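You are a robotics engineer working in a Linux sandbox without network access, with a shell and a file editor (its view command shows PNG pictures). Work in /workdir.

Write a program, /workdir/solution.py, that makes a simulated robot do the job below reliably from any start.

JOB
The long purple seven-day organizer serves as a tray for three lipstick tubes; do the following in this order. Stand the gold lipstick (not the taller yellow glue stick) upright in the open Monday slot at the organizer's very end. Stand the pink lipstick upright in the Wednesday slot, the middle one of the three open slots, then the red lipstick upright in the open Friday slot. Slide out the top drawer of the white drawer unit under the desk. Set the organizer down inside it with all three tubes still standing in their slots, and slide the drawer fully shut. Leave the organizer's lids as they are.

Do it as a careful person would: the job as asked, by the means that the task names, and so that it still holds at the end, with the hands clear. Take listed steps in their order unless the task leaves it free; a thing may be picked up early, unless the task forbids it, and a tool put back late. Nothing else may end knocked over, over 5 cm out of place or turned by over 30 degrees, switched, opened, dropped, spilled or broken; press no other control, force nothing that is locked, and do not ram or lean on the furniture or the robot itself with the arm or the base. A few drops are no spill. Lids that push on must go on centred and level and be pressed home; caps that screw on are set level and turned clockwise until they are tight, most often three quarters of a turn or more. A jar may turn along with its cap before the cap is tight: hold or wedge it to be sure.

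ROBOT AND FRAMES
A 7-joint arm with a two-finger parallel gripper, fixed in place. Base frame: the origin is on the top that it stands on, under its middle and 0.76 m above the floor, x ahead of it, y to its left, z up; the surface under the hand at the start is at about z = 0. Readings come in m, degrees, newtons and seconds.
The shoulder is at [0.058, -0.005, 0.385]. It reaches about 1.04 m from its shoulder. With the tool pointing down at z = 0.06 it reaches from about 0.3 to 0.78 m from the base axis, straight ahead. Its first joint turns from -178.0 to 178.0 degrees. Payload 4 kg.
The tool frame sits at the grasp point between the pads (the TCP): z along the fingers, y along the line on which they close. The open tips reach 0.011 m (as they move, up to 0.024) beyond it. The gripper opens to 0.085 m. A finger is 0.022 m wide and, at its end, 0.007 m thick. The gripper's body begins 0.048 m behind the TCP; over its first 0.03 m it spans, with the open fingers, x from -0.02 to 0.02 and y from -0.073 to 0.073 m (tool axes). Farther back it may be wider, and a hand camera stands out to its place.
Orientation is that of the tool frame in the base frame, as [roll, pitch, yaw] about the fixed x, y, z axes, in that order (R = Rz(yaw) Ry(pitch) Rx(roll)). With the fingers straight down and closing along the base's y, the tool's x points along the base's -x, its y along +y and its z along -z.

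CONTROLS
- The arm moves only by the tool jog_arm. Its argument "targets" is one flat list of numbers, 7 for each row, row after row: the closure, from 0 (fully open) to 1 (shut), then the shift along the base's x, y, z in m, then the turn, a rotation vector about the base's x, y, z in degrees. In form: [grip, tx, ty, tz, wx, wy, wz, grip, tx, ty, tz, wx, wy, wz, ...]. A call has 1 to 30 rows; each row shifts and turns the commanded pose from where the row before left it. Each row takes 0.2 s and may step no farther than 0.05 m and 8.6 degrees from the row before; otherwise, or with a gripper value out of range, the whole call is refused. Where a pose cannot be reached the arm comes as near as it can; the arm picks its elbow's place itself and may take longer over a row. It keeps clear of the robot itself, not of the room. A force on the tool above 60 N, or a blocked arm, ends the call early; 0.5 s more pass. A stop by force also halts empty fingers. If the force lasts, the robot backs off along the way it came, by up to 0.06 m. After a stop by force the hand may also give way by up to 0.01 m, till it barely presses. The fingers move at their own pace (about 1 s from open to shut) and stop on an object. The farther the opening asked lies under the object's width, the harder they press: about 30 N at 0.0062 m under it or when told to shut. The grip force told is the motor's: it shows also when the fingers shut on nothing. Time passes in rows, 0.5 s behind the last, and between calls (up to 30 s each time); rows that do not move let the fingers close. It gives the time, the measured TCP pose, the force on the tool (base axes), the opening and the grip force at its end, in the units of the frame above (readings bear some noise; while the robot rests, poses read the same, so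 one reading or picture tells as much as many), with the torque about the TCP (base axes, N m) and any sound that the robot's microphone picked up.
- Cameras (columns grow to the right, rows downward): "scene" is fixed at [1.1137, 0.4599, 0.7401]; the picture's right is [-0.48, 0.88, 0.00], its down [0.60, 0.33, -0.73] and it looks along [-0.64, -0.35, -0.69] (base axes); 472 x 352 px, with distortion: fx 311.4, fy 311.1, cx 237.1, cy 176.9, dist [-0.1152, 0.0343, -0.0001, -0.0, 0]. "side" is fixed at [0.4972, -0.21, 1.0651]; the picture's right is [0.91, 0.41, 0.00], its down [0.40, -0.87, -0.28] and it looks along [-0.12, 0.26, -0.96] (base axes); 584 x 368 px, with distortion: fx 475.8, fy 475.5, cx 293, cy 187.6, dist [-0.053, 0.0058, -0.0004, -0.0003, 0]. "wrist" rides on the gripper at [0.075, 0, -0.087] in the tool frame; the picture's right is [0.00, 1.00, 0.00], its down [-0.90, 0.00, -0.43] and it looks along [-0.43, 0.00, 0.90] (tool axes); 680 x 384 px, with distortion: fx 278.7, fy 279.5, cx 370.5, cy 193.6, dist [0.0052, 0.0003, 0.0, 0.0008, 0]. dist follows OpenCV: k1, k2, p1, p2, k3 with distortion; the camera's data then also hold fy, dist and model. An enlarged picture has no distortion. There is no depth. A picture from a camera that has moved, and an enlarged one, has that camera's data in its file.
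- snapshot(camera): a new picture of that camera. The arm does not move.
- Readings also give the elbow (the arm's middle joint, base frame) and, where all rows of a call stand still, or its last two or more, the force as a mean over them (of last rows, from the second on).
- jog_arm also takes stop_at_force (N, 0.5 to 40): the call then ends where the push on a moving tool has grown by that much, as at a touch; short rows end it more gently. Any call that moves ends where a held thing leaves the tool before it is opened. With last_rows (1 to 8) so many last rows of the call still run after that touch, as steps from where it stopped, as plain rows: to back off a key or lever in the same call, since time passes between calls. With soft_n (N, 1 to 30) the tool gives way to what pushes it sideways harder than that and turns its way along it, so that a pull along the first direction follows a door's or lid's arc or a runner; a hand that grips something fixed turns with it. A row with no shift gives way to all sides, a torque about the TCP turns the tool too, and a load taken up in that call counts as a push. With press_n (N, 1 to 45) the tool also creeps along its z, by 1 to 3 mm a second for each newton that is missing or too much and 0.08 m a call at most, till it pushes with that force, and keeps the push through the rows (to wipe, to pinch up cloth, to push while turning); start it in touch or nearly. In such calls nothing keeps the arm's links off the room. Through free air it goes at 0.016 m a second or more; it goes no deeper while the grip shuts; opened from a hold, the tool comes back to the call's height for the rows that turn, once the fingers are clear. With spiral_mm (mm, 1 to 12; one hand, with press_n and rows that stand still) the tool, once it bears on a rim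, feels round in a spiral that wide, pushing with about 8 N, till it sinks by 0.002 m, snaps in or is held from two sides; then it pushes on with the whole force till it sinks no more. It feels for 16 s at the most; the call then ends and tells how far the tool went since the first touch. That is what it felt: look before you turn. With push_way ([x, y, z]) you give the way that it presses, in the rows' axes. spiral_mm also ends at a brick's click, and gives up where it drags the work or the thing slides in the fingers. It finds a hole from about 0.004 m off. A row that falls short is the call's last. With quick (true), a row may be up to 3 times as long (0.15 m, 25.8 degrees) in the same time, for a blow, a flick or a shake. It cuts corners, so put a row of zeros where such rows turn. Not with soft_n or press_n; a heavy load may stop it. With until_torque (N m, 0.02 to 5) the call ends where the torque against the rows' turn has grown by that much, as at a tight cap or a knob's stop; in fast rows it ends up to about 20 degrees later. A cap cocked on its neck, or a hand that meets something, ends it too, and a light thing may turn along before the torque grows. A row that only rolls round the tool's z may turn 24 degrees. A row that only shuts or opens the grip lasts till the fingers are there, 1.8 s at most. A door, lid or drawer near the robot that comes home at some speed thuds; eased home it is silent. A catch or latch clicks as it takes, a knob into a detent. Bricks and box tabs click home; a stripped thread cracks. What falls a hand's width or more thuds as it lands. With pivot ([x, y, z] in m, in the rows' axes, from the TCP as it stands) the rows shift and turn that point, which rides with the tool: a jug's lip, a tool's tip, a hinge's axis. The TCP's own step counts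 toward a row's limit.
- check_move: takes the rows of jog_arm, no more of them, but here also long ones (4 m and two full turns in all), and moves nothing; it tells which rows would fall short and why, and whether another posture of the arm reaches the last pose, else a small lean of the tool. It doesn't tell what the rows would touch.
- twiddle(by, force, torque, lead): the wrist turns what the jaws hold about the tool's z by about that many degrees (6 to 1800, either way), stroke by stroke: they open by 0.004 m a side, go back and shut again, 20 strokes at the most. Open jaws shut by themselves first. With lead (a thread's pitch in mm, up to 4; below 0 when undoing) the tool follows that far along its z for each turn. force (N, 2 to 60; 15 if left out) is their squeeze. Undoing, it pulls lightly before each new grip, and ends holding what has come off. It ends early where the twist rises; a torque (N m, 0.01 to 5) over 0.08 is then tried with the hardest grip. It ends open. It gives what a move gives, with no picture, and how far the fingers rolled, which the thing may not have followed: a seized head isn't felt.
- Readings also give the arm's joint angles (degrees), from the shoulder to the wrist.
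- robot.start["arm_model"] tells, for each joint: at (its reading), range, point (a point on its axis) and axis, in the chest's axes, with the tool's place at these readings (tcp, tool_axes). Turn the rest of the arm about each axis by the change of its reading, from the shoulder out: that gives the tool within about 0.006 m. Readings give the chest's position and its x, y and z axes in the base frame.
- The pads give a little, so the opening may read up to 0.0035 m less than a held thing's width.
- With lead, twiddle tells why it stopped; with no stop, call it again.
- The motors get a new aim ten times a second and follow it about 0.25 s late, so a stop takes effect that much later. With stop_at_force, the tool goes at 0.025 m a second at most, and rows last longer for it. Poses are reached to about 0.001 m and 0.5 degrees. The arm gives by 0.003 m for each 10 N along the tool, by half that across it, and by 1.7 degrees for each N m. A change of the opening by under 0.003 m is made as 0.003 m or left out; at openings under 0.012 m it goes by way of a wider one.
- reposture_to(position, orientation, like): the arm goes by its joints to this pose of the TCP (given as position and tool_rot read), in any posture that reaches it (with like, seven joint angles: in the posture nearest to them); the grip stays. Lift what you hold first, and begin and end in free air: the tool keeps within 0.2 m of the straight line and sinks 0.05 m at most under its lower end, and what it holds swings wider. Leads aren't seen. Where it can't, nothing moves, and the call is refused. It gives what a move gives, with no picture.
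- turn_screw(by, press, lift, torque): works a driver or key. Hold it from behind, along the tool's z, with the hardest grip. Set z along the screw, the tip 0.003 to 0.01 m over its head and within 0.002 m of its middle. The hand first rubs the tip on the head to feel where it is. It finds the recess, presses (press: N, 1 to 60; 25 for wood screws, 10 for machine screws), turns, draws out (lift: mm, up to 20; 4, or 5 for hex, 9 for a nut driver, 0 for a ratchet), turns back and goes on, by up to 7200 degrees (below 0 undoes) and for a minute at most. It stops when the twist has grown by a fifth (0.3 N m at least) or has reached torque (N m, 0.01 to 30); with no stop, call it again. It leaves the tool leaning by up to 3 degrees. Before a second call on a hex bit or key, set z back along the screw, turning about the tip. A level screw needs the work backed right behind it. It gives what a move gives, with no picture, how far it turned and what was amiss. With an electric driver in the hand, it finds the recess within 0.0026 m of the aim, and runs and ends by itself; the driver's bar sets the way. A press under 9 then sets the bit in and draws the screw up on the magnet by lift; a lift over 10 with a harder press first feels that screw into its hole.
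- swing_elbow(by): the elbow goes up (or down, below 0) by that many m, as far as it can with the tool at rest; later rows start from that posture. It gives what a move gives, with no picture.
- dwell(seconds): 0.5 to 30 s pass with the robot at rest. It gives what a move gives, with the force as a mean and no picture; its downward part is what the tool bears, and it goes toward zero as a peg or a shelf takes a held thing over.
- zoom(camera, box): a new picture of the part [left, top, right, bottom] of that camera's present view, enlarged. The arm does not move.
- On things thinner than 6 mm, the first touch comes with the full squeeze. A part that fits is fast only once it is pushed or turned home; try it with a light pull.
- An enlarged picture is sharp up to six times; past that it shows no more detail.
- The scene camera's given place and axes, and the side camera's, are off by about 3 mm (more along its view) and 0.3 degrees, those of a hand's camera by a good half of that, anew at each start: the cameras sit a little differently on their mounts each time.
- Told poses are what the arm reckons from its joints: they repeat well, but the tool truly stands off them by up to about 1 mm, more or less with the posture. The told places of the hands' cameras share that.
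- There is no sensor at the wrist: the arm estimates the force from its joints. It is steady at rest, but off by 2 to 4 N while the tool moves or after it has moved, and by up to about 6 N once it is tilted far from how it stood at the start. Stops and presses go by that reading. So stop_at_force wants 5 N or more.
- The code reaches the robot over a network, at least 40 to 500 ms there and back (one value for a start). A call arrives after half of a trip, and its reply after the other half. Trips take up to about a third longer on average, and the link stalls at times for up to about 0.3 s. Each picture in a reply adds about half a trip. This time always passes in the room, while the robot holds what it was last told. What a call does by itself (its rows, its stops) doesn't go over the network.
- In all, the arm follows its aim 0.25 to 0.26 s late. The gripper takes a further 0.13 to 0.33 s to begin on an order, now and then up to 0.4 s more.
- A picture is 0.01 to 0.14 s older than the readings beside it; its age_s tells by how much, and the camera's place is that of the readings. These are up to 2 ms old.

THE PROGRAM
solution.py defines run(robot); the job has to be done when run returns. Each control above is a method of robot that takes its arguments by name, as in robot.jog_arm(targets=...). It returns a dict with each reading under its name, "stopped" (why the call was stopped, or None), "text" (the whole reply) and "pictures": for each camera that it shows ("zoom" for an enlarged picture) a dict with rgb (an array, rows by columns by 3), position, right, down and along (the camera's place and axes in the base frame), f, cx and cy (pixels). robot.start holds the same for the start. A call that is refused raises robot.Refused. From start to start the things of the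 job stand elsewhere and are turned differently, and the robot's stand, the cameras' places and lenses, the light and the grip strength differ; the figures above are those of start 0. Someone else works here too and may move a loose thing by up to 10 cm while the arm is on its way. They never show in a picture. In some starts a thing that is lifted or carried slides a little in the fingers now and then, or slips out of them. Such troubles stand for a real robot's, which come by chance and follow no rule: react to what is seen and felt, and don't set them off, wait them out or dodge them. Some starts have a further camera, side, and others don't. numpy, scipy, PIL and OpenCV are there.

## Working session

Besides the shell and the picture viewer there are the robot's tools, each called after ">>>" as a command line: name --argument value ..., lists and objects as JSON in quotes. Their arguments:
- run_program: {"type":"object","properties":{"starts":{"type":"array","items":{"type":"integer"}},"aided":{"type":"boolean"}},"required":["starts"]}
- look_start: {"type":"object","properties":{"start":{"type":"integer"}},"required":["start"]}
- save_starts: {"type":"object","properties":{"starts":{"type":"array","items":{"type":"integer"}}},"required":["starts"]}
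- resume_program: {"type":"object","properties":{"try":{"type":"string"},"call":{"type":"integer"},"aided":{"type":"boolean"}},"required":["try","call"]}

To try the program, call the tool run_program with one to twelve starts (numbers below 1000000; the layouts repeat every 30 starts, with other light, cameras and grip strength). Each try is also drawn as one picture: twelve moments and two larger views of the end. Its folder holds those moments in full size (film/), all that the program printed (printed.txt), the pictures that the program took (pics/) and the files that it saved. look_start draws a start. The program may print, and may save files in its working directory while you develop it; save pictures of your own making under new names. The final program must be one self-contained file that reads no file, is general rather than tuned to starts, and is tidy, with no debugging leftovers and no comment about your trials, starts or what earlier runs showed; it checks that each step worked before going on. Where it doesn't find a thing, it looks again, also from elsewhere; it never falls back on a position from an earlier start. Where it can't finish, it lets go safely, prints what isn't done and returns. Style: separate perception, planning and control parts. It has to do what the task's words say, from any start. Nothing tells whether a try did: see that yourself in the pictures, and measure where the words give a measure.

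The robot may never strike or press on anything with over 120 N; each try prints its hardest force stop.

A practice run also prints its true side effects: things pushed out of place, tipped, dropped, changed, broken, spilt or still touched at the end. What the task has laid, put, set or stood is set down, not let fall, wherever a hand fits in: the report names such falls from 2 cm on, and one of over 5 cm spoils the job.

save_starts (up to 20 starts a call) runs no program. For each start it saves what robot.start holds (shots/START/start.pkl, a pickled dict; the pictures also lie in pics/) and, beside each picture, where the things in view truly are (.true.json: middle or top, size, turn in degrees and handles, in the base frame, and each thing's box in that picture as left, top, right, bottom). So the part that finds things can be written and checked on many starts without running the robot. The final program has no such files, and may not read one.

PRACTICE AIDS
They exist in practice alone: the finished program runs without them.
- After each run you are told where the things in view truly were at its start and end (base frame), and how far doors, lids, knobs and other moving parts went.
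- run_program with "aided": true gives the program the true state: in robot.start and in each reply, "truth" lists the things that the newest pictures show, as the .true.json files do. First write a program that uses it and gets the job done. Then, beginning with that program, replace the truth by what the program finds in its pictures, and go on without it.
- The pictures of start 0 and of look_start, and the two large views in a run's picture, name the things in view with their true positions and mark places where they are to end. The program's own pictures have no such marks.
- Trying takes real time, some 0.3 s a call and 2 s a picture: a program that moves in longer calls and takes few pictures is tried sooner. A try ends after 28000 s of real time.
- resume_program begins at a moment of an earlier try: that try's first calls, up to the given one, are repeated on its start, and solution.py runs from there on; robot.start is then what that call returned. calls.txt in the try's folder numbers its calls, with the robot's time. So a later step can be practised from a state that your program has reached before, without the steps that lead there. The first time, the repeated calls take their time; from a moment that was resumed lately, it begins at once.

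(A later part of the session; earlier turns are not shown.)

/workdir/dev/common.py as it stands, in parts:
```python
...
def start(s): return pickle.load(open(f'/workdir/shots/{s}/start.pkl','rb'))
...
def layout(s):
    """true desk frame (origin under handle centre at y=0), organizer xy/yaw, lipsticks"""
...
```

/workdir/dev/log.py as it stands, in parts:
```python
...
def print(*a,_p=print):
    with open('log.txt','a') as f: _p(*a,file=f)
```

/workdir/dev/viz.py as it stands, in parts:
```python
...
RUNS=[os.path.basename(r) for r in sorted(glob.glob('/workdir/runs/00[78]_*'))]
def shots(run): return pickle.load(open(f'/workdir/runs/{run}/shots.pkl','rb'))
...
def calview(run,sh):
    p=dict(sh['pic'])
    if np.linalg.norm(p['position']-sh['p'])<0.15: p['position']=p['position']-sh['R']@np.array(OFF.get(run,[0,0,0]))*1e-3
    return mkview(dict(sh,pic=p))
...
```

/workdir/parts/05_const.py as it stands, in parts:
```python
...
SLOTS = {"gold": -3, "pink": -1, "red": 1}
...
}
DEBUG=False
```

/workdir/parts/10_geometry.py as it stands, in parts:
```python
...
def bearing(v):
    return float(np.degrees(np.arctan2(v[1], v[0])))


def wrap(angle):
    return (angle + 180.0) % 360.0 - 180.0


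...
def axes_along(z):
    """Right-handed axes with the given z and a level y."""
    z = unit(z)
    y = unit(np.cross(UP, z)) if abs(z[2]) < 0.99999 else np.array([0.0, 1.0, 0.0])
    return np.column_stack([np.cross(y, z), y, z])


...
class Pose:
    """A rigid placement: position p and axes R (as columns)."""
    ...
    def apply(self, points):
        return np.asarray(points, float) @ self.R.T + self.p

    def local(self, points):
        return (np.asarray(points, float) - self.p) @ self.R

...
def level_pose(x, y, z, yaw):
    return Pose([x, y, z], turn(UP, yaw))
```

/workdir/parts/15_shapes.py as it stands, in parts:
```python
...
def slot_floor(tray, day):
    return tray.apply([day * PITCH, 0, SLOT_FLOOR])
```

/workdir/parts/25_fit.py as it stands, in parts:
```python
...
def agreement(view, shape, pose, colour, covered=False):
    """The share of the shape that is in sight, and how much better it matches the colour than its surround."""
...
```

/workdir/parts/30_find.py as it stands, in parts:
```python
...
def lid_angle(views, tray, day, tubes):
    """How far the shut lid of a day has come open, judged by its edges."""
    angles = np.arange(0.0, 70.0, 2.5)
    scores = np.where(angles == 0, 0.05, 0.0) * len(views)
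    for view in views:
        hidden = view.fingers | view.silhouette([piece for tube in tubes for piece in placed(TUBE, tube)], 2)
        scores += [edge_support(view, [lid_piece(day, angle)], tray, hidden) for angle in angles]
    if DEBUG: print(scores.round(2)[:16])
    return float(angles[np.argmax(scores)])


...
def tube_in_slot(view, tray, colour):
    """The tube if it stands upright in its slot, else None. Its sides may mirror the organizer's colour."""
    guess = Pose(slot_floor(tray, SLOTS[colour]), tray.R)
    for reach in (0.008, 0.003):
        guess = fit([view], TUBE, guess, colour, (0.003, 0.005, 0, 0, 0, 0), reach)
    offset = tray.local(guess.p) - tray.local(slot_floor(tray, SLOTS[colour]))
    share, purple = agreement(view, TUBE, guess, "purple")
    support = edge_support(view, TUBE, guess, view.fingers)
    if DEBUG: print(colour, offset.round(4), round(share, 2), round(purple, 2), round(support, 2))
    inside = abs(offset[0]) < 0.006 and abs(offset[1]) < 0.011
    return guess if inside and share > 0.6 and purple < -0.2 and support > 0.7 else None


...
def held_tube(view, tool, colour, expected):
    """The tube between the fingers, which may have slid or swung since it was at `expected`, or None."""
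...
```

View /workdir/start0/pics/000_scene.png

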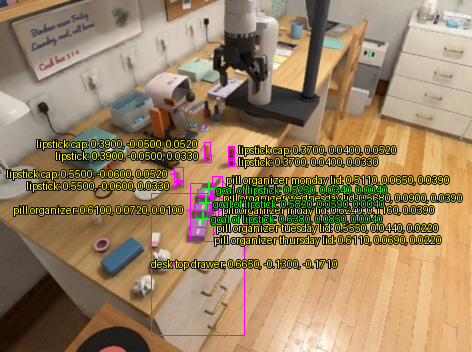

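View /workdir/start0/pics/000_side.png

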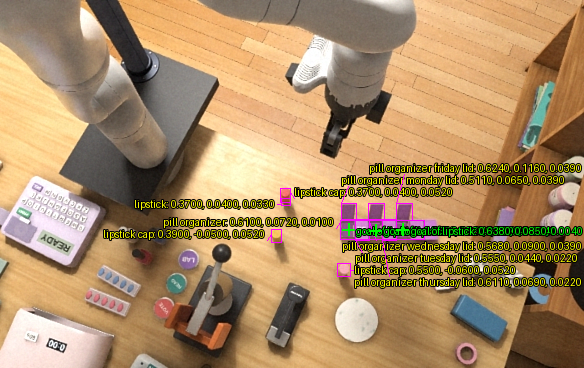

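```bash
cd /workdir && cat dev/show.py dev/c1.py dev/t6.py dev/t8.py dev/t10.py mont.py; cat runs/008_start0/log.txt | cut -c1-220 | tail -60
```

```text
from common import *
def shots(run): return pickle.load(open(glob.glob(f'/workdir/runs/{run}*/shots.pkl')[0],'rb'))
if __name__=='__main__':
    S=shots(sys.argv[1]); cols=int(sys.argv[2]); sc=float(sys.argv[3]); keys=sys.argv[4:]
    S=[(i,s) for i,s in enumerate(S) if not keys or str(i) in keys or any(k in s['tag'] for k in keys if not k.isdigit())]
    mont([s['pic']['rgb'] for i,s in S],'/tmp/a.png',cols,sc,[f"{i} {s['tag']}" for i,s in S])
from show import *
load_parts(globals())
def hullmask(v,pts,er=1):
    uv=v.project(pts); m=np.zeros((v.height,v.width),np.uint8)
    if np.abs(uv).max()>3000: return m>0
    cv2.fillConvexPoly(m,np.round(cv2.convexHull(uv.astype(np.float32))*16).astype(np.int32),1,8,4)
    return cv2.erode(m,np.ones((2*er+1,2*er+1),np.uint8))>0
a=np.linspace(0,6.283,24)
def cyl(c,z0=0.0,z1=0.075,r=0.0105): return np.array([[c[0]+r*np.cos(t),c[1]+r*np.sin(t),z] for t in a for z in (z0,z1)])
rows={}
for s in range(30):
    S=start(s); T=truth(s)
    o=T['pill organizer'][0]; O=level_pose(*o['centre'][:2],0,o['yaw'])
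    Y=layout(s); ls=[Y['tubes'][n] for n in ('gold','pink','red')]; g,k,r=0,1,2
    for cam,p in S['pictures'].items():
        v=View(p); rgb=cv2.GaussianBlur(v.rgb.astype(np.float32),(0,0),0.7)
        L=np.log(rgb+8); ch=np.dstack([L[...,0]-L[...,1],L[...,2]-L[...,1],rgb.max(2)])
        M={'gold':hullmask(v,cyl(ls[g])),'pink':hullmask(v,cyl(ls[k])),'red':hullmask(v,cyl(ls[r])),
           'org':hullmask(v,O.apply([[x,y,z] for x in(-.108,.108) for y in (-.02,.02) for z in (0,.02)])),
           'wood':hullmask(v,cyl((ls[g]+ls[r]+ls[k])/3+0.0,0,0.001,0.025))}
        for n,m in M.items():
            if m.sum()>15: rows.setdefault((cam,n),[]).append(np.r_[s,np.median(ch[m],0),np.percentile(ch[m][:,:2],[15,85],axis=0).T.ravel()])
for k in sorted(rows):
    A=np.array(rows[k]); print(k,len(A),'rg',np.percentile(A[:,1],[0,10,50,90,100]).round(2),'bg',np.percentile(A[:,2],[0,10,50,90,100]).round(2),'v',np.percentile(A[:,3],[0,50,100]).round(),'within',np.median(A[:,4:],0).round(2))
from viz import *
import time
def sview(S,cam):
    return View(S['pictures'][cam],(Pose(S['position'],Rotation.from_euler('xyz',S['tool_rot'],degrees=True).as_matrix()),S['gripper_width']) if cam=='wrist' else None)
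if __name__=='__main__':
  for s in range(30):
    S=start(s); Y=layout(s); O=level_pose(*Y['org'][:2],0,Y['yaw']); out=[]
    for cam in ('wrist','scene','side'):
        v=sview(S,cam); t=time.time(); F=find_tray(v,[0.0])
        out.append(f"{cam} "+('none' if F is None else f"{(O.local(F.p)*1e3).round()} {wrap(F.yaw-O.yaw):.1f} {tray_overlap(v,F,before_tray(v)):.2f}")+f" true {tray_overlap(v,O,before_tray(v)):.2f}")
    print(s,' | '.join(out),round(time.time()-t,1))
from viz import *
from t6 import sview
import time
def desc(F,t):
    if F is None: return 'none'
    return f"{((F.p-t)*1e3).round().astype(int)} t{F.tilt:.0f}"
for run in RUNS:
    s=int(run.split('start')[1]); S=shots(run); Y=layout(s); t0=time.time()
    V=[mkview(S[0]),sview(start(s),'wrist')]; O=find_tray(V[0],[0.0]); out=[]
    for n in SLOTS:
        F=find_tube(V,n,[0.0],O); out.append(desc(F,Y['tubes'][n])+f" {tube_score(V,F,n):.2f}" if F else 'none')
    t1=time.time(); E=find_desk_edge(V,O.p)
    e='no edge' if E is None else f"edge {wrap(E.yaw-bearing(Y['along'])):.0f} {(E.p-Y['origin'])@Y['out']:.3f}"
    t2=time.time(); E0=Pose(Y['origin']+0.137*Y['out'],turn(UP,bearing(Y['along'])+4)); v=mkview(S[26]); H=find_top_handle(v,E0)
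    h='no handle' if H is None else f"h {((H.p-Y['handle']-0.004*Y['out'])*1e3).round()} {wrap(H.yaw-bearing(Y['along'])):.1f} {agreement(v,HANDLE,H,'brass')[1]:.2f}"
    print(run,out,e,h,np.diff([t0,t1,t2,time.time()]).round(1))
    if s in (6,20): continue
    out=[]
    for sh in S[:26]:
        n=sh['tag'].split()[0]
        if sh['tag'].endswith(('hover','placed')):
            v=mkview(sh); t=min(true_tubes(sh),key=lambda t:np.linalg.norm((t-sh['p'])[:2])); F=find_tube([v],n,[0.0],O); out.append(desc(F,t)+(f" {tube_score([v],F,n):.2f}" if F else ''))
    print('    ',out)
    out=[]
    for i in (35,43,44):
        sh=S[i]; v=mkview(sh); T=find_tray(v,[0,-0.206],None); O=true_org(sh)
        out.append('none' if T is None else (desc(T,O.p),round(wrap(T.yaw-O.yaw),1),lid_angle([v],T,0),[round(t['now']) for t in sh['truth'] if 'thursday' in t['name']],[(lambda F:None if F is None else round(F.tilt))(find_tube([v],n,[T.p[2]],T)) for n in SLOTS]))
    print('    ',out)
import viz
from viz import *
viz.DEBUG=True
for run in ('007_start21','007_start4','008_start8','008_start22','008_start0'):
    S=shots(run); print(run)
    for i in (6,9,17,25,43,44):
        sh=S[i]; v=mkview(sh); T=find_tray(v,[0,-0.206],true_org(sh)); print('-',sh['tag'],[round(t['now']) for t in sh['truth'] if 'thursday' in t['name']])
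        tubes=[tube_in_slot(v,T,n) for n in SLOTS]
        if i>=25: print(lid_angle([v],T,0,[Pose(slot_floor(T,d)) for d in SLOTS.values()]))
import sys
from PIL import Image, ImageDraw
def mont(files,out,cols,scale=1,labels=None):
    ims=[Image.open(f).convert('RGB') if isinstance(f,str) else Image.fromarray(f) for f in files]
    w=int(max(i.width for i in ims)*scale);h=int(max(i.height for i in ims)*scale)
    rows=(len(ims)+cols-1)//cols
    M=Image.new('RGB',(w*cols,h*rows))
    for k,i in enumerate(ims):
        i=i.resize((int(i.width*scale),int(i.height*scale)),Image.LANCZOS)
        ImageDraw.Draw(i).text((3,3),str(labels[k]) if labels else (files[k][-40:] if isinstance(files[k],str) else str(k)),fill=(0,255,0))
        M.paste(i,((k%cols)*w,(k//cols)*h))
    M.save(out)
if __name__=='__main__':
    mont(sys.argv[4:],sys.argv[1],int(sys.argv[2]),float(sys.argv[3]))
pre0 72.9 [0.5645, 0.2696, 0.0302] [119.3, -33.8, 44.9] F [0.2, -0.4, -0.3] w 0.03 0.1 [94, 99, 60, 91, -4, 23, -56] None [] [0.0]
pre 74.5 [0.6136, 0.1865, -0.094] [119.6, -34.4, 44.4] F [-0.3, -0.6, 0.4] w 0.03 0.3 [85, 116, 60, 82, -8, 16, -63] None [] [0.0]
  prehandle [([0.525, 0.036, 0.037], 0), ([0.582, 0.059, 0.037], 0), ([0.638, 0.085, 0.037], 0)] [0.61, 0.072, 0.01] 24.0 0 [125, 125, 0, 125, 0, 0, 0]
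at 78.1 [0.6332, 0.1436, -0.1341] [119.7, -34.3, 44.8] F [-1.0, 1.1, 1.3] w 0.03 0.1 [81, 123, 62, 79, -10, 12, -66] None [] [0.0]
shut 79.7 [0.6332, 0.1445, -0.1352] [119.9, -34.2, 44.9] F [-2.8, 3.6, 0.8] w 0.0108 29.7 [81, 123, 62, 79, -10, 12, -66] None [] [-0.0]
slid 83.9 [0.6333, 0.2735, -0.1351] [119.2, -32.9, 43.6] F [-4.6, -15.7, 3.1] w 0.0112 29.7 [79, 118, 65, 55, -7, 38, -64] None [] [0.1279]
relax 84.9 [0.6333, 0.2734, -0.135] [119.3, -32.8, 43.6] F [0.5, -0.1, 1.3] w 0.0108 30.1 [79, 118, 65, 56, -7, 38, -64] None [] [0.1279]
back 88.4 [0.6024, 0.2949, -0.1137] [119.3, -32.8, 43.7] F [-0.2, -1.3, 0.4] w 0.0296 0.1 [84, 115, 62, 60, -7, 39, -63] None [] [0.1279]
up 90.0 [0.5719, 0.2949, 0.0365] [119.5, -32.7, 43.7] F [-0.4, -0.6, 0.7] w 0.0296 0.0 [92, 97, 61, 85, -4, 30, -53] None [] [0.1279]
d 0.13001746139179143
rim0 92.4 [0.5352, 0.2567, 0.0546] [179.7, -20.4, 0.0] F [-0.2, -0.2, 0.7] w 0.0448 0.1 [46, 54, 16, 106, -6, 5, -32] None [] [0.1279]
  rimhigh [([0.525, 0.036, 0.037], 0), ([0.582, 0.059, 0.037], 0), ([0.638, 0.085, 0.037], 0)] [0.61, 0.072, 0.01] 24.0 0 [125, 125, 0, 125, 0, 0, 0]
  rim [([0.525, 0.036, 0.037], 0), ([0.582, 0.059, 0.037], 0), ([0.638, 0.085, 0.037], 0)] [0.61, 0.072, 0.01] 24.0 0 [125, 125, 0, 125, 0, 0, 0]
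rim at 97.2 [0.5349, 0.2265, -0.0666] [-180.0, -19.6, 0.2] F [-1.6, -0.6, 0.0] w 0.0448 0.0 [39, 69, 11, 104, -6, -9, -31] None [] [0.1279]
rim shut 99.0 [0.5348, 0.2251, -0.0666] [179.9, -19.5, 0.1] F [-1.3, -3.6, 1.5] w 0.0252 29.2 [39, 69, 11, 104, -6, -9, -31] None [] [0.1279]
  rimshut [([0.525, 0.036, 0.037], 0), ([0.582, 0.059, 0.037], 0), ([0.638, 0.085, 0.037], 0)] [0.61, 0.072, 0.01] 24.0 0 [125, 125, 0, 125, 0, 0, 0]
slid 103.2 [0.5352, 0.403, -0.067] [178.1, -19.4, 0.0] F [-2.7, -15.5, 5.8] w 0.0252 29.8 [60, 76, 23, 78, -16, 19, -42] None [] [0.3061]
relax 104.3 [0.5351, 0.4032, -0.067] [178.2, -19.6, 0.1] F [-1.3, -2.1, 2.0] w 0.0252 29.8 [60, 76, 23, 78, -16, 18, -42] None [] [0.3062]
d 0.30720000000000003
  inside [([0.525, 0.036, 0.037], 0), ([0.582, 0.059, 0.037], 0), ([0.638, 0.085, 0.037], 0)] [0.61, 0.072, 0.01] 24.0 0 [125, 125, 0, 125, 0, 0, 0]
  inside [([0.525, 0.036, 0.037], 0), ([0.582, 0.059, 0.037], 0), ([0.638, 0.085, 0.037], 0)] [0.61, 0.072, 0.01] 24.0 0 [125, 125, 0, 125, 0, 0, 0]
  org high [([0.525, 0.036, 0.037], 0), ([0.582, 0.059, 0.037], 0), ([0.638, 0.085, 0.037], 0)] [0.61, 0.072, 0.01] 24.0 0 [125, 125, 0, 125, 0, 0, 0]
  org hover [([0.525, 0.036, 0.037], 0), ([0.582, 0.059, 0.037], 0), ([0.638, 0.085, 0.037], 0)] [0.61, 0.072, 0.01] 24.0 0 [125, 125, 0, 125, 0, 0, 0]
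org at 119.3 [0.6104, 0.0703, 0.0242] [-179.9, -0.2, 23.8] F [-1.2, 0.5, 2.0] w 0.066 0.0 [10, 61, 5, 83, -7, 36, 22] None [] [0.3062]
  org around [([0.638, 0.085, 0.037], 0)] [0.61, 0.072, 0.01] 24.0 0 [125, 125, 0, 125, 0, 0, 0]
org grip 121.6 [0.6106, 0.0703, 0.0247] [-179.9, -0.4, 23.8] F [-0.8, 2.2, 3.5] w 0.046 29.5 [10, 61, 4, 83, -7, 36, 22] None [] [0.3062]
  org grip [([0.638, 0.085, 0.037], 0)] [0.61, 0.072, 0.01] 24.0 0 [125, 125, 0, 125, 0, 0, 0]
org lift 123.6 [0.6101, 0.07, 0.0549] [-180.0, -0.3, 23.8] F [-0.2, -1.3, -2.0] w 0.046 29.5 [10, 58, 5, 84, -7, 39, 22] None [] [0.3062]
  org lift [([0.637, 0.085, 0.067], 0)] [0.609, 0.072, 0.04] 24.0 0 [125, 125, 0, 125, 0, 0, 0]
  org liftz [([0.582, 0.059, 0.067], 0), ([0.638, 0.085, 0.067], 0)] [0.609, 0.072, 0.04] 24.0 0 [125, 125, 0, 125, 0, 0, 0]
  org carry [([0.535, 0.268, 0.065], 0), ([0.597, 0.269, 0.065], 0)] [0.565, 0.269, 0.038] 0.0 0 [125, 125, 0, 125, 0, 0, 0]
org low 131.9 [0.5656, 0.2655, -0.1391] [-179.8, -0.2, -0.2] F [-0.9, -0.6, -0.5] w 0.046 29.5 [33, 82, 10, 69, -20, 30, -14] None [] [0.3062]
  org low [([0.536, 0.268, -0.127], 0), ([0.597, 0.269, -0.127], 0)] [0.566, 0.269, -0.154] 0.0 0 [125, 125, 0, 125, 0, 0, 0]
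org set 136.3 [0.565, 0.2657, -0.1813] [-179.8, -0.2, -0.2] F [-0.5, -0.6, -0.4] w 0.046 29.6 [32, 87, 10, 65, -20, 29, -14] stopped in row 18: the force on the tool changed by as much as was asked; the commanded pose no
  org set [([0.535, 0.268, -0.169], 0), ([0.597, 0.269, -0.169], 0)] [0.566, 0.269, -0.196] 0.0 0 [125, 125, 0, 125, 0, 0, 0]
org free 138.1 [0.5651, 0.2659, -0.1817] [-179.8, -0.2, -0.2] F [-0.1, -1.1, 1.3] w 0.066 0.1 [32, 87, 10, 65, -20, 29, -14] None [] [0.3062]
  org placed [([0.474, 0.27, -0.169], 0), ([0.536, 0.268, -0.169], 0), ([0.597, 0.27, -0.169], 0)] [0.566, 0.269, -0.196] 0.0 0 [125, 125, 0, 125, 0, 0, 0]
  org placed high [([0.474, 0.27, -0.169], 0), ([0.536, 0.268, -0.169], 0), ([0.597, 0.27, -0.169], 0)] [0.566, 0.269, -0.196] 0.0 0 [125, 125, 0, 125, 0, 0, 0]
rim0 146.1 [0.5351, 0.433, 0.0536] [179.8, -20.0, -0.1] F [-1.6, 0.3, 1.1] w 0.0448 0.0 [65, 64, 29, 80, -20, 29, -37] None [] [0.3062]
  rimhigh [([0.474, 0.27, -0.169], 0), ([0.536, 0.268, -0.169], 0), ([0.597, 0.27, -0.169], 0)] [0.566, 0.269, -0.196] 0.0 0 [125, 125, 0, 125, 0, 0, 0]
  rim [([0.474, 0.27, -0.169], 0), ([0.536, 0.268, -0.169], 0), ([0.597, 0.27, -0.169], 0)] [0.566, 0.269, -0.196] 0.0 0 [125, 125, 0, 125, 0, 0, 0]
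rim at 151.0 [0.535, 0.4028, -0.066] [-179.8, -20.0, -0.1] F [-1.6, -2.5, 1.2] w 0.0448 0.2 [60, 75, 23, 80, -23, 15, -35] None [] [0.3062]
rim shut 152.8 [0.5351, 0.4026, -0.0657] [-179.8, -20.1, -0.1] F [-2.0, -3.7, 1.3] w 0.0252 29.5 [60, 75, 23, 80, -23, 15, -35] None [] [0.3062]
  rimshut [([0.474, 0.27, -0.169], 0), ([0.536, 0.268, -0.169], 0), ([0.597, 0.27, -0.169], 0)] [0.566, 0.269, -0.196] 0.0 0 [125, 125, 0, 125, 0, 0, 0]
slid 157.4 [0.5346, 0.2192, -0.0651] [-179.3, -20.3, 0.1] F [-4.0, 14.6, 1.2] w 0.0252 29.5 [37, 69, 9, 106, -12, -12, -22] None [] [0.1222]
relax 158.4 [0.5346, 0.2192, -0.065] [-179.4, -20.2, 0.1] F [-2.2, -0.3, 1.9] w 0.0252 29.8 [37, 69, 9, 105, -12, -11, -22] None [] [0.1221]
d 0.12320000000000003
pre0 165.8 [0.5646, 0.3447, 0.0292] [119.6, -34.3, 44.4] F [0.6, -0.6, 0.6] w 0.03 0.1 [93, 100, 65, 76, -10, 37, -51] None [] [0.1221]
pre 167.6 [0.6138, 0.3095, -0.0934] [119.7, -34.3, 44.7] F [-0.4, -0.3, 0.7] w 0.03 0.1 [84, 115, 67, 61, -14, 37, -58] None [] [0.1221]
  prehandle [([0.536, 0.084, -0.169], 0), ([0.597, 0.086, -0.169], 0)] [0.566, 0.085, -0.196] 0.0 0 [125, 125, 0, 125, 0, 0, 0]
at 171.1 [0.6337, 0.2663, -0.1349] [119.8, -34.3, 44.7] F [-1.3, 0.6, 0.8] w 0.03 0.1 [81, 120, 68, 60, -14, 34, -61] None [] [0.1221]
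shut 172.7 [0.6336, 0.2668, -0.1353] [119.9, -34.2, 44.7] F [-1.7, 1.6, 1.3] w 0.0108 29.7 [81, 120, 68, 60, -14, 34, -61] None [] [0.1221]
slid 176.9 [0.6332, 0.144, -0.1351] [120.4, -35.1, 45.6] F [-4.2, 18.2, 1.3] w 0.0108 29.2 [82, 124, 63, 80, -16, 10, -61] None ['heard: thud'] [-0.0]
home 178.8 [0.6332, 0.1438, -0.1352] [120.9, -35.7, 45.5] F [-0.3, 2.5, 1.0] w 0.0108 29.6 [82, 124, 63, 81, -16, 9, -62] stopped in row 4: the arm was blocked (hand on something outside); the commanded pose is now the m
relax 179.6 [0.6332, 0.1438, -0.1353] [120.9, -35.7, 45.5] F [0.1, 2.2, 1.2] w 0.0108 30.5 [82, 124, 63, 81, -16, 9, -62] None ['stops so far: 1'] [-0.0]
back 182.9 [0.6023, 0.1653, -0.1143] [120.9, -35.7, 45.5] F [0.7, -0.4, 1.7] w 0.0296 0.1 [88, 120, 60, 86, -16, 10, -61] None ['stops so far: 1'] [-0.0]
up 184.5 [0.5728, 0.1652, 0.0367] [121.1, -35.7, 45.5] F [-0.4, -0.1, 0.1] w 0.0296 0.1 [90, 100, 59, 109, -10, -1, -51] None ['stops so far: 1'] [-0.0]
d 0.00041746139179146824
  end [([0.536, -0.038, -0.169], 0), ([0.597, -0.037, -0.169], 0)] [0.566, -0.037, -0.196] 0.0 0 [125, 125, 0, 125, 0, 0, 0]
  end [([0.536, -0.038, -0.169], 0), ([0.597, -0.037, -0.169], 0)] [0.566, -0.037, -0.196] 0.0 0 [125, 125, 0, 125, 0, 0, 0]
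```

```bash
cd /workdir/dev && python3 show.py 008_start0 3 0.75 0 2 3 5 6 7 9 26 27 28 32 35 37 38 41 43 44 49 && python3 -c "
from viz import *
for i,s in enumerate(shots('008_start0')): print(i,s['tag'],end='; ')"
```

```text
0 over; 1 over; 2 gold high; 3 gold hover; 4 gold around; 5 gold held; 6 gold above; 7 gold near; 8 gold in; 9 gold placed; 10 pink high; 11 pink hover; 12 pink around; 13 pink held; 14 pink above; 15 pink near; 16 pink in; 17 pink placed; 18 red high; 19 red hover; 20 red around; 21 red held; 22 red above; 23 red near; 24 red in; 25 red placed; 26 front1; 27 front2; 28 prehandle; 29 rimhigh; 30 rim; 31 rimshut; 32 inside; 33 inside; 34 org high; 35 org hover; 36 org around; 37 org grip; 38 org lift; 39 org liftz; 40 org carry; 41 org low; 42 org set; 43 org placed; 44 org placed high; 45 rimhigh; 46 rim; 47 rimshut; 48 prehandle; 49 end; 50 end; 
```

View /tmp/a.png

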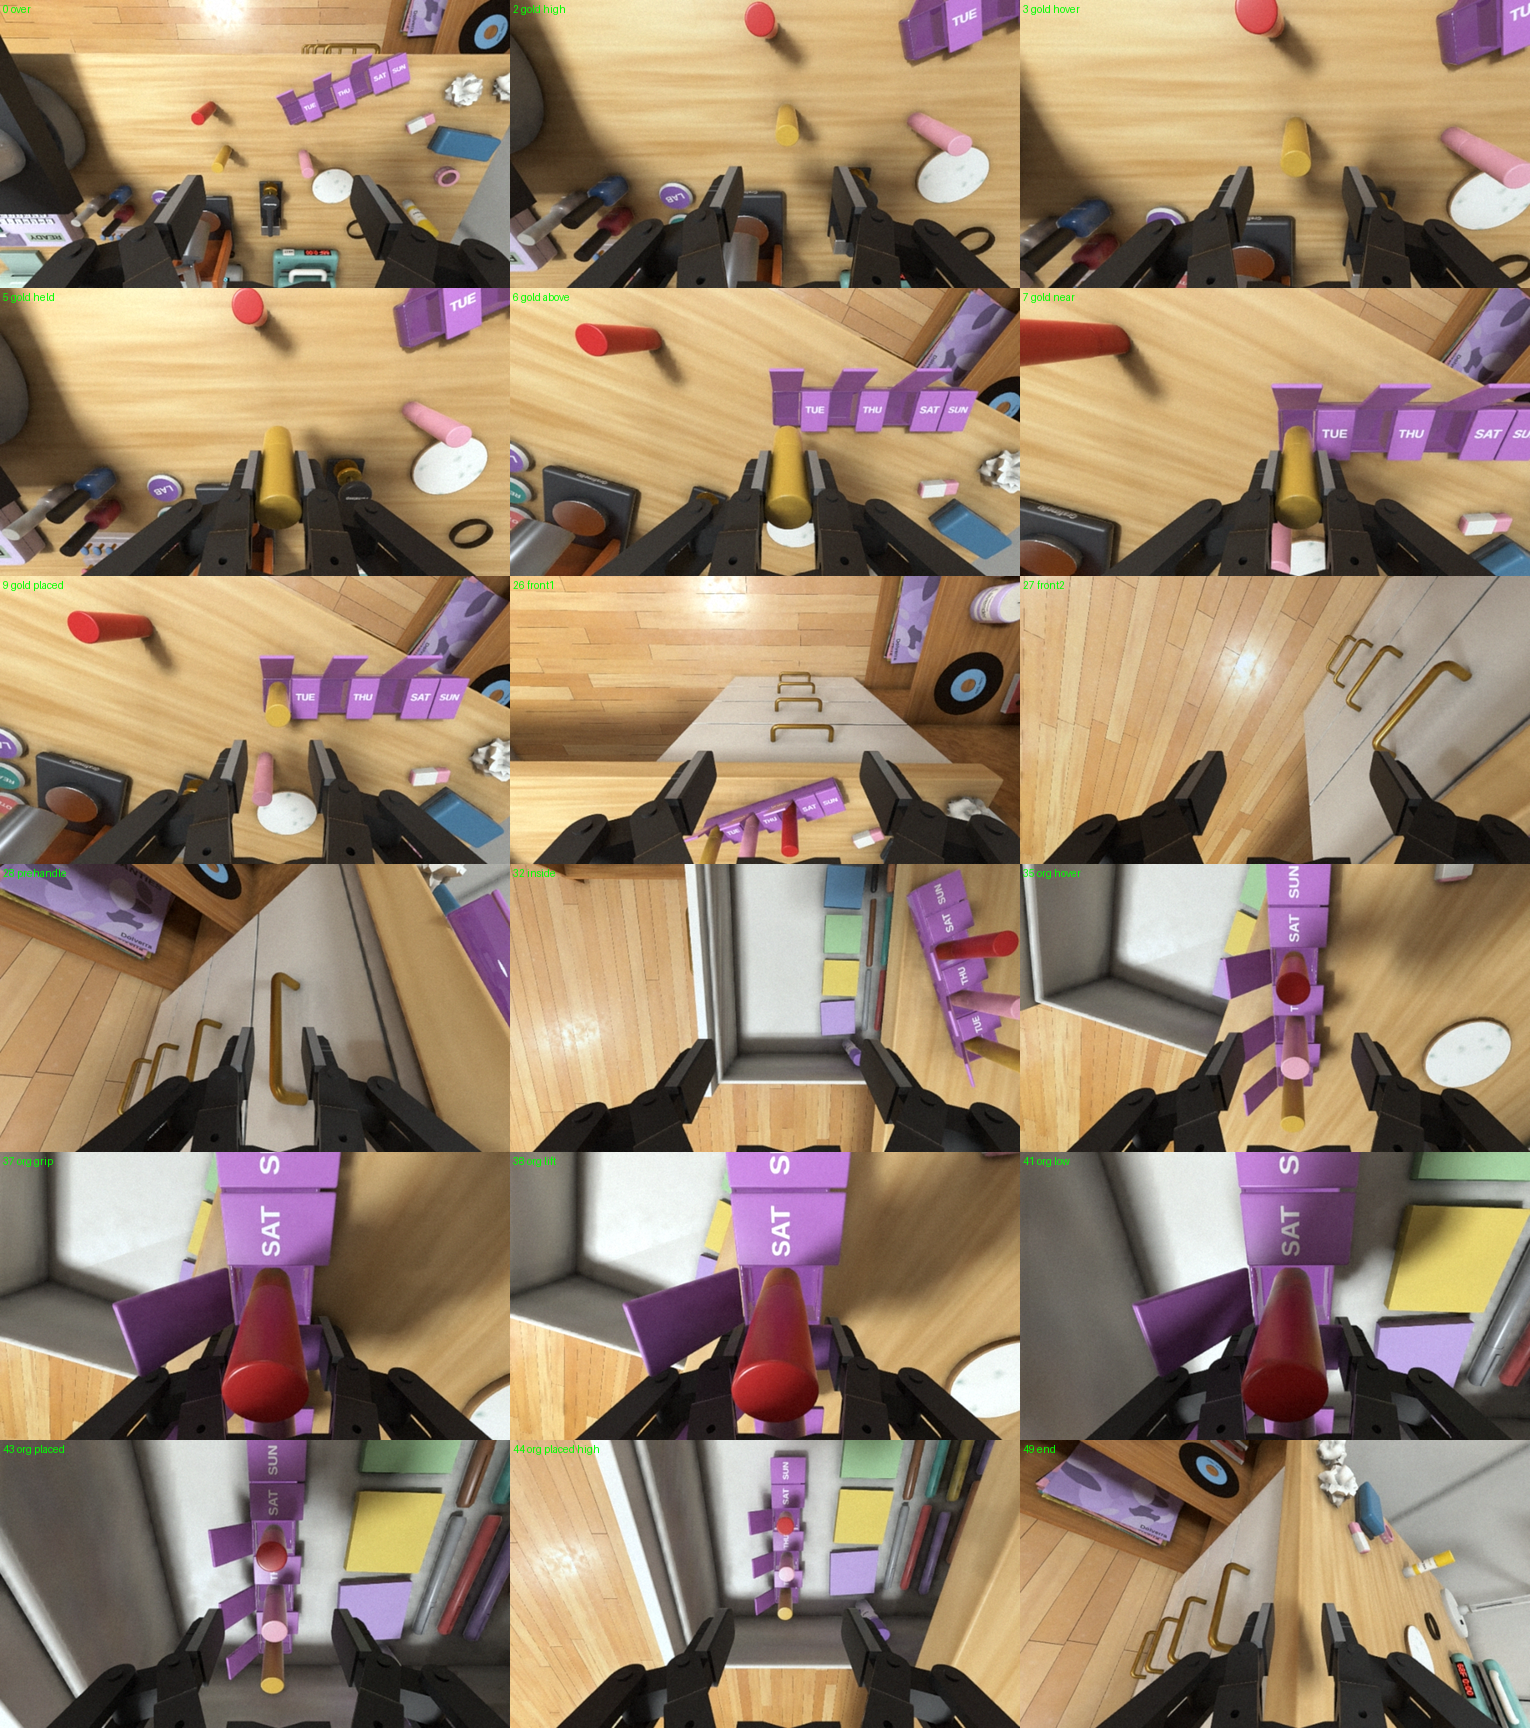

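```bash
cd /workdir/dev && python3 -c "
from viz import *
S=start(0); print([j['range'] for j in S['arm_model']['joints']] if 'joints' in S['arm_model'] else S['arm_model']); print(S.keys())
for s in range(30):
    S=start(s); Y=layout(s); O=level_pose(*Y['org'][:2],0,Y['yaw']); R=Rotation.from_euler('xyz',S['tool_rot'],degrees=True).as_matrix(); T=Pose(S['position'],R)
    print(s,round(wrap(T.yaw-bearing(T.p))),round(S['joint angles'][6]),[round(float(np.linalg.norm(slot_floor(O,d)[:2])),2) for d in (-3,-1,0,1)],round(wrap(O.yaw-bearing(O.p))),T.local(S['pictures']['wrist']['position']).round(3),list(S['pictures']))
"; cat e3.py
```

```text
{'at': [-17.82, 21.44, -46.11, 96.42, 16.33, 69.24, 147.68], 'range': [[-175.0, 175.0], [-126.0, 126.0], [-175.0, 175.0], [2.0, 145.0], [-175.0, 175.0], [-117.0, 117.0], [-175.0, 175.0]], 'point': [[0.06, 0.0, -0.1283], [0.0584, -0.0051, 0.0], [0.1296, -0.0347, 0.1959], [0.2001, -0.0527, 0.3934], [0.3622, 0.0566, 0.3209], [0.4459, 0.1095, 0.2832], [0.4455, 0.1096, 0.1157]], 'axis': [[0.0, 0.0, 1.0], [0.3061, 0.952, 0.0], [-0.3479, 0.1119, -0.9308], [-0.4264, 0.8653, 0.2634], [-0.7908, -0.498, 0.3559], [-0.5327, 0.8463, 0.0006], [0.0017, 0.0003, 1.0]], 'slides': [False, False, False, False, False, False, False], 'tcp': [0.4452, 0.1095, -0.0263], 'tool_axes': [[-1.0, 0.0022, 0.0017], [0.0022, 1.0, -0.0003], [-0.0017, -0.0003, -1.0]]}
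dict_keys(['stopped', 'text', 'time', 'position', 'tool_rot', 'ft_force', 'wrist_torque', 'gripper_width', 'finger_force', 'joint angles', 'elbow', 'chest position', 'chest axes', 'pictures', 'arm_model'])
0 166 148 [0.53, 0.58, 0.61, 0.64] 17 [ 0.075  0.    -0.088] ['scene', 'wrist', 'side']
1 -158 -140 [0.64, 0.7, 0.73, 0.76] -20 [ 0.075  0.    -0.088] ['scene', 'wrist', 'side']
2 -153 -139 [0.51, 0.57, 0.6, 0.63] -1 [ 0.075  0.    -0.088] ['scene', 'wrist', 'side']
3 -163 -139 [0.49, 0.55, 0.57, 0.6] -26 [ 0.075  0.    -0.088] ['scene', 'wrist', 'side']
4 -166 -142 [0.71, 0.66, 0.63, 0.6] -158 [ 0.075 -0.    -0.088] ['scene', 'wrist', 'side']
5 159 139 [0.53, 0.59, 0.62, 0.65] -10 [ 0.075  0.    -0.088] ['scene', 'wrist', 'side']
6 160 139 [0.77, 0.75, 0.74, 0.73] -111 [ 0.075 -0.    -0.088] ['scene', 'wrist', 'side']
7 -154 -138 [0.53, 0.59, 0.62, 0.65] -19 [ 0.075  0.    -0.088] ['scene', 'wrist', 'side']
8 126 117 [0.53, 0.53, 0.53, 0.54] -83 [ 0.075  0.    -0.088] ['scene', 'wrist', 'side']
9 166 143 [0.69, 0.63, 0.6, 0.56] -173 [ 0.075  0.    -0.088] ['scene', 'wrist', 'side']
10 -171 -145 [0.72, 0.66, 0.62, 0.59] -175 [ 0.075 -0.    -0.088] ['scene', 'wrist', 'side']
11 169 146 [0.55, 0.61, 0.64, 0.67] -16 [ 0.075  0.    -0.088] ['scene', 'wrist', 'side']
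12 -177 -152 [0.54, 0.59, 0.62, 0.65] -33 [ 0.075  0.    -0.088] ['scene', 'wrist', 'side']
13 168 150 [0.49, 0.55, 0.58, 0.61] -1 [ 0.075 -0.    -0.088] ['scene', 'wrist', 'side']
14 135 124 [0.58, 0.64, 0.67, 0.69] -26 [ 0.075  0.    -0.088] ['scene', 'wrist', 'side']
15 173 143 [0.76, 0.7, 0.67, 0.64] 160 [ 0.075 -0.    -0.088] ['scene', 'wrist', 'side']
16 144 135 [0.58, 0.53, 0.5, 0.47] -154 [ 0.075  0.    -0.088] ['scene', 'wrist', 'side']
17 167 149 [0.5, 0.57, 0.6, 0.63] -1 [ 0.075  0.    -0.088] ['scene', 'wrist', 'side']
18 -152 -136 [0.51, 0.57, 0.59, 0.62] -21 [ 0.075  0.    -0.088] ['scene', 'wrist', 'side']
19 161 138 [0.53, 0.59, 0.62, 0.65] 13 [ 0.075  0.    -0.088] ['scene', 'wrist', 'side']
20 171 143 [0.71, 0.72, 0.72, 0.73] 79 [ 0.075 -0.    -0.088] ['scene', 'wrist', 'side']
21 160 140 [0.69, 0.64, 0.61, 0.59] 142 [ 0.075 -0.    -0.088] ['scene', 'wrist', 'side']
22 -160 -139 [0.57, 0.55, 0.54, 0.53] -104 [ 0.075  0.    -0.088] ['scene', 'wrist', 'side']
23 172 140 [0.56, 0.62, 0.65, 0.68] -10 [ 0.075  0.    -0.088] ['scene', 'wrist', 'side']
24 125 116 [0.61, 0.56, 0.53, 0.5] 154 [ 0.075  0.    -0.088] ['scene', 'wrist', 'side']
25 147 138 [0.44, 0.5, 0.53, 0.56] 13 [ 0.075  0.    -0.088] ['scene', 'wrist', 'side']
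26 171 144 [0.55, 0.59, 0.62, 0.64] -36 [ 0.075  0.    -0.088] ['scene', 'wrist', 'side']
27 -151 -138 [0.64, 0.58, 0.56, 0.53] 147 [ 0.075  0.    -0.088] ['scene', 'wrist', 'side']
28 -156 -139 [0.72, 0.67, 0.64, 0.61] -148 [ 0.074 -0.    -0.088] ['scene', 'wrist', 'side']
29 149 137 [0.57, 0.63, 0.66, 0.69] 13 [ 0.075  0.    -0.088] ['scene', 'wrist', 'side']
def run(robot):
    import pickle
    robot.start.update({k:v for k,v in pickle.load(open('/workdir/shots/1/start.pkl','rb')).items() if k=='arm_model'})
    a=Arm(robot); a.closure=1.0
    out=np.array([0,1.,0]); along=np.array([1.,0,0])
    log(a,'0')
    for k in range(4):
        a._jog([[0,0.005,0,0,0,0]]); log(a,'p')
    a._jog(np.zeros((5,6))); log(a,'still')
    a._jog([[0,0.01,0,0,0,0]]*8); log(a,'p80')
    a._jog(np.zeros((5,6))); log(a,'still')
    a._jog([[0,-0.005,0,0,0,0]]); log(a,'-5')
    a._jog([[0,-0.005,0,0,0,0]]); log(a,'-5')
    a._jog([[0,0.01,0,0,0,0]]*3); log(a,'p30')
    a.set_width(0.03); log(a,'open')
    a._jog(np.zeros((5,6))); log(a,'still')
    a._jog([[-0.001,0,0,0,0,0]]); log(a,'x-1')
    a._jog([[-0.004,0.004,0.004,0,0,0]]*5); log(a,'back20')
```

```bash
cd /workdir && python3 - <<'P'
import re
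s=open('parts/30_find.py').read()
s=s.replace("    if DEBUG: print(scores.round(2)[:16])\n","")
s=s.replace("    if DEBUG: print(colour, offset.round(4), round(share, 2), round(purple, 2), round(support, 2))\n","")
s=s.replace("purple < -0.2 and support > 0.7 else","purple < 0.05 and support > 0.78 else")
open('parts/30_find.py','w').write(s)
s=open('parts/05_const.py').read().replace("DEBUG=False\n","")
open('parts/05_const.py','w').write(s)
P
cd dev && cat > t11.py <<'P'
from viz import *
for run in RUNS:
    s=int(run.split('start')[1]); S=shots(run)
    if s in (6,20): continue
    out=[]
    for k,n in enumerate(SLOTS):
        for i in (5,6,7,8):
            sh=S[i+8*k]; v=calview(run,sh); tool=Pose(sh['p'],sh['R'])
            exp=Pose(tool.apply([0,0,0.055]),axes_along(-tool.R[:,2]))
            T=held_tube(v,tool,n,exp)
            ts=[t for t in sh['truth'] if t['name']=='lipstick']; t=min(ts,key=lambda t:np.linalg.norm(t['centre']-tool.p))
            if T is None: out.append('none'); continue
            a=T.R[:,2]@tool.R
            out.append(f"{(tool.local(T.p)*1e3-[0,0,55]).round(1)} sw{np.degrees(np.arcsin(a[0])):.0f}|{((tool.local(t['centre'])*1e3)-[0,0,22]).round().astype(int)}t{t['tilt']} {agreement(v,TUBE,T,n)[1]:.2f}")
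    print(run)
    for k in range(3): print('   ',' ; '.join(out[4*k:4*k+4]))
P
python3 t11.py
```

```text
007_start1
    [ 0.2 -0.6  1.1] sw-1|[1 0 1]t0 0.98 ; [ 0.1 -0.8  1.3] sw-1|[0 0 0]t0 0.94 ; [-0.2 -1.   0.8] sw-0|[0 0 0]t1 0.89 ; [-0.2 -0.6  1. ] sw-0|[0 0 0]t0 0.82
    [-0.  -0.8  0.8] sw-0|[0 0 1]t0 0.98 ; [ 0.8 -0.8 -0.1] sw0|[1 0 0]t0 0.89 ; [ 0.4 -0.6  0.1] sw-0|[0 0 0]t0 0.92 ; [ 0.2 -0.7  0.8] sw-1|[0 0 0]t0 0.95
    [ 0.7 -0.2  2.3] sw-2|[2 0 0]t0 0.98 ; [-0.3 -0.6  2. ] sw-2|[1 0 0]t0 0.98 ; [0.4 0.2 0.8] sw-1|[0 1 0]t0 0.98 ; [-0.  -0.5  2. ] sw-1|[1 0 0]t0 0.96
007_start21
    [ 0.6 -0.2  0.5] sw-1|[0 0 0]t0 0.97 ; [ 0.5 -0.3 -0.7] sw0|[0 0 0]t0 0.89 ; [ 0.1 -0.7  1. ] sw-0|[0 0 1]t0 0.88 ; [-0.8  0.2  1.7] sw-1|[-1  1  0]t0 0.91
    [ 0.2  0.2 -0.2] sw-0|[-1  0  0]t0 0.99 ; [ 0.9  0.4 -0. ] sw-1|[0 1 0]t1 0.94 ; [ 0.6  0.1 -0.5] sw0|[-1  0  0]t0 0.96 ; [ 0.8  0.1 -0.7] sw0|[0 0 0]t0 0.95
    [0.4 0.5 0.9] sw-2|[0 0 0]t0 0.97 ; [0.1 0.2 1.6] sw-2|[0 0 0]t0 0.96 ; [ 0.5 -0.1  0.8] sw-2|[0 0 0]t0 0.95 ; [0.2 0.4 1.4] sw-2|[0 0 0]t0 0.97
007_start4
    [ 0.5 -0.   1.5] sw-1|[0 0 1]t0 0.98 ; [-0.2 -0.7  1.8] sw-1|[ 0 -1  1]t1 0.87 ; [ 0.3 -0.5  1.9] sw-1|[0 0 0]t0 0.87 ; [-1.1  0.1  4.3] sw-3|[0 0 1]t0 0.87
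    [-0.2  0.1  0.5] sw-0|[0 0 0]t1 0.99 ; [ 0.6  0.2 -1.6] sw1|[0 0 0]t1 0.95 ; [ 0.5  0.3 -1. ] sw0|[-1  0 -1]t0 0.94 ; [ 0.5  0.1 -1.1] sw0|[0 0 0]t0 0.95
    [0.1 0.2 2.5] sw-2|[0 0 1]t0 0.98 ; [0.8 0.2 0.6] sw-0|[ 1 -1  0]t0 0.99 ; [0.2 0.3 1.7] sw-2|[0 0 0]t0 0.99 ; [0.  0.3 1.5] sw-2|[0 1 0]t0 0.99
008_start0
    [0.8 0.7 0.7] sw-1|[1 0 0]t0 0.98 ; [1.  0.9 0.4] sw-1|[1 1 0]t1 0.93 ; [0.6 0.5 0.1] sw-1|[2 1 0]t0 0.89 ; [-0.2  0.5  1.6] sw-1|[1 0 0]t0 0.92
    [-0.   0.2 -0.3] sw0|[0 1 0]t0 0.98 ; [2.3 0.4 0.3] sw-3|[0 0 0]t1 0.91 ; [ 0.3  0.  -1.3] sw1|[0 1 1]t0 0.93 ; [ 0.2  0.4 -0.5] sw0|[0 0 0]t0 0.96
    [-0.9  0.6  2.1] sw-2|[0 1 1]t0 0.97 ; [-0.4 -0.   2.7] sw-2|[0 0 1]t0 0.97 ; [-0.4 -0.3  1.2] sw-1|[0 1 0]t0 0.97 ; [-0.7  0.3  1.9] sw-2|[0 0 0]t0 0.94
008_start15
    [-0.2  0.9 -0.2] sw-1|[ 0  0 -1]t0 0.95 ; [-0.4 -0.3 -0.6] sw0|[ 0  0 -1]t0 0.83 ; [-0.  -0.1  0.1] sw-1|[ 0  0 -1]t0 0.87 ; [-1.1  0.   0.9] sw-1|[ 0  0 -1]t0 0.93
    [ 0.9 -0.3 -0.7] sw-0|[0 0 0]t0 0.99 ; [ 1.6  0.2 -2.3] sw1|[ 0  0 -1]t0 0.94 ; [ 1.3 -0.2 -0.7] sw-0|[1 0 0]t0 0.95 ; [ 1.   0.1 -0.7] sw-0|[0 0 0]t0 0.97
    [0.1 0.5 1.4] sw-2|[0 0 1]t0 0.98 ; [ 0.5  1.2 -0.7] sw-0|[0 0 0]t0 0.98 ; [ 0.3 -0.1  1.4] sw-2|[0 0 1]t0 0.97 ; [0.4 0.2 1.4] sw-2|[0 0 0]t1 0.99
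008_start17
    [-0.2 -0.8  1.4] sw-1|[-1  0  1]t0 0.98 ; [-0.  -0.8  0.6] sw-1|[0 0 0]t0 0.88 ; [-0.4 -1.6  0.8] sw0|[-1 -1  1]t0 0.92 ; [-0.5 -1.   1.2] sw-0|[0 0 1]t1 0.93
    [ 0.1 -0.9  0.1] sw-0|[0 0 0]t0 0.98 ; [ 0.2 -0.9 -0.6] sw0|[0 0 0]t1 0.90 ; [ 0.4 -0.9 -1.3] sw0|[ 0 -1 -1]t0 0.91 ; [ 0.1 -0.8 -0. ] sw-0|[1 0 0]t0 0.89
    [ 0.6 -0.2  2.5] sw-2|[1 0 0]t1 0.98 ; [-0.2 -0.3  2. ] sw-2|[0 1 0]t1 0.98 ; [ 0.  -0.8  3.2] sw-2|[ 1 -1  1]t1 0.99 ; [ 0.5 -0.9  2.7] sw-2|[1 0 1]t0 0.96
008_start2
    [ 0.  -0.4  0.8] sw-1|[1 0 1]t0 0.98 ; [-0.4 -0.6  0. ] sw-0|[0 0 0]t0 0.81 ; [-0.9 -0.4  0.3] sw0|[0 0 1]t0 0.93 ; [-1.1 -0.3  1.2] sw-0|[1 0 0]t0 0.92
    [-0.1 -0.8  2.1] sw-0|[0 0 2]t0 0.98 ; [ 0.3 -0.6  1.8] sw-1|[0 0 2]t0 0.90 ; [ 0.2 -0.5  0.7] sw0|[0 0 2]t0 0.91 ; [-0.1 -0.3  1.9] sw-0|[0 0 2]t0 0.89
    [-0.4 -0.5  3.3] sw-2|[ 1 -1  1]t0 0.99 ; [-0.6 -0.9  1.6] sw-1|[0 0 0]t0 0.99 ; [ 0.2 -0.7  1.3] sw-1|[1 0 0]t0 0.99 ; [-0.1 -0.5  1.5] sw-1|[0 0 0]t0 0.92
008_start22
    [0.8 0.9 0.9] sw-1|[0 0 0]t0 0.94 ; [0.7 0.9 0.6] sw-1|[1 0 0]t1 0.67 ; [0.7 1.1 0.4] sw-1|[1 0 0]t0 0.62 ; [-0.4  1.3  0.5] sw-0|[1 1 0]t0 0.57
    [ 2.1  1.  -0.4] sw-1|[ 1  0 -1]t0 0.98 ; [1.6 1.2 0.7] sw-1|[1 1 0]t1 0.94 ; [ 1.8  1.7 -0.1] sw-1|[2 1 0]t0 0.89 ; [1.4 0.3 1. ] sw-1|[2 0 0]t0 0.90
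    [0.4 1.2 1.5] sw-2|[0 0 1]t1 0.97 ; [-0.3  0.8  1.8] sw-1|[0 0 1]t0 0.96 ; [-0.4  0.7  2. ] sw-1|[0 0 1]t0 0.94 ; [0.7 0.5 1.2] sw-1|[1 0 1]t0 0.91
008_start24
    [0.2 0.7 1.8] sw-2|[-1 -1  0]t0 0.98 ; [-0.1  0.4  1. ] sw-1|[0 0 0]t1 0.96 ; [0.1 0.5 0.4] sw-1|[0 1 0]t0 0.93 ; [-0.7  0.6  2.3] sw-2|[-1  0  1]t0 0.97
    [0.7 0.4 0.3] sw-1|[0 0 0]t0 0.98 ; [ 2.   0.9 -2.6] sw1|[0 0 0]t1 0.93 ; [ 0.9  0.3 -1.3] sw0|[-1  0  0]t0 0.93 ; [ 1.   0.8 -1.3] sw0|[-1  0  0]t0 0.93
    [-0.   0.7  1.5] sw-2|[0 0 0]t0 0.99 ; [-0.1  0.4  1. ] sw-1|[0 0 1]t0 0.98 ; [0.1 0.5 1.2] sw-2|[0 0 0]t0 0.98 ; [-0.1  0.9  1.7] sw-2|[0 1 0]t0 0.99
008_start3
    [ 0.4 -0.5 22.2] sw-1|[ 1  0 21]t1 0.98 ; [ 1.  -0.4 21.5] sw-1|[ 1  0 22]t1 0.84 ; [ 3.6 -0.3 14.5] sw-4|[ 1  0 22]t1 0.67 ; [-38.   -1.1  -6. ] sw43|[ 1 -1 21]t1 0.65
    [-0.3 -0.9  0.3] sw0|[ 0 -1  1]t0 0.98 ; [ 0.1 -1.3 -0.5] sw0|[-1 -1  0]t1 0.92 ; [-0.1 -0.8  0.1] sw0|[-1  0  0]t0 0.90 ; [-0.2 -1.   0. ] sw0|[-1 -1  0]t0 0.94
    [-1.3 -0.9  2.5] sw-1|[ 0 -1  1]t0 0.98 ; [-1.5 -1.   2.9] sw-2|[ 0 -1  1]t0 0.98 ; [-0.7 -0.8  1.1] sw-0|[-1 -1  0]t0 0.98 ; [-0.9 -0.6  1.6] sw-1|[-1 -1  0]t0 0.96
008_start8
    [1.1 0.7 1.2] sw-2|[0 0 0]t0 0.96 ; [1.5 1.2 0.8] sw-1|[3 1 0]t1 0.80 ; [1.5 2.  0.7] sw-1|[ 2  1 -1]t0 0.69 ; [-0.6  1.5  1.1] sw1|[2 1 0]t0 0.66
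    [1.4 0.6 0.7] sw0|[0 0 0]t0 0.98 ; [2.  1.  3.2] sw-4|[1 1 1]t0 0.87 ; [0.7 2.1 1.8] sw-1|[2 1 0]t0 0.85 ; [0.4 0.9 2.6] sw-1|[2 1 1]t0 0.84
    [0.6 0.9 2.5] sw-2|[0 1 0]t1 0.99 ; [0.6 0.6 1.9] sw-2|[2 1 0]t0 0.97 ; [0.5 1.  1.5] sw-1|[1 2 0]t1 0.95 ; [0.6 0.8 1.7] sw-1|[1 1 0]t0 0.93
```

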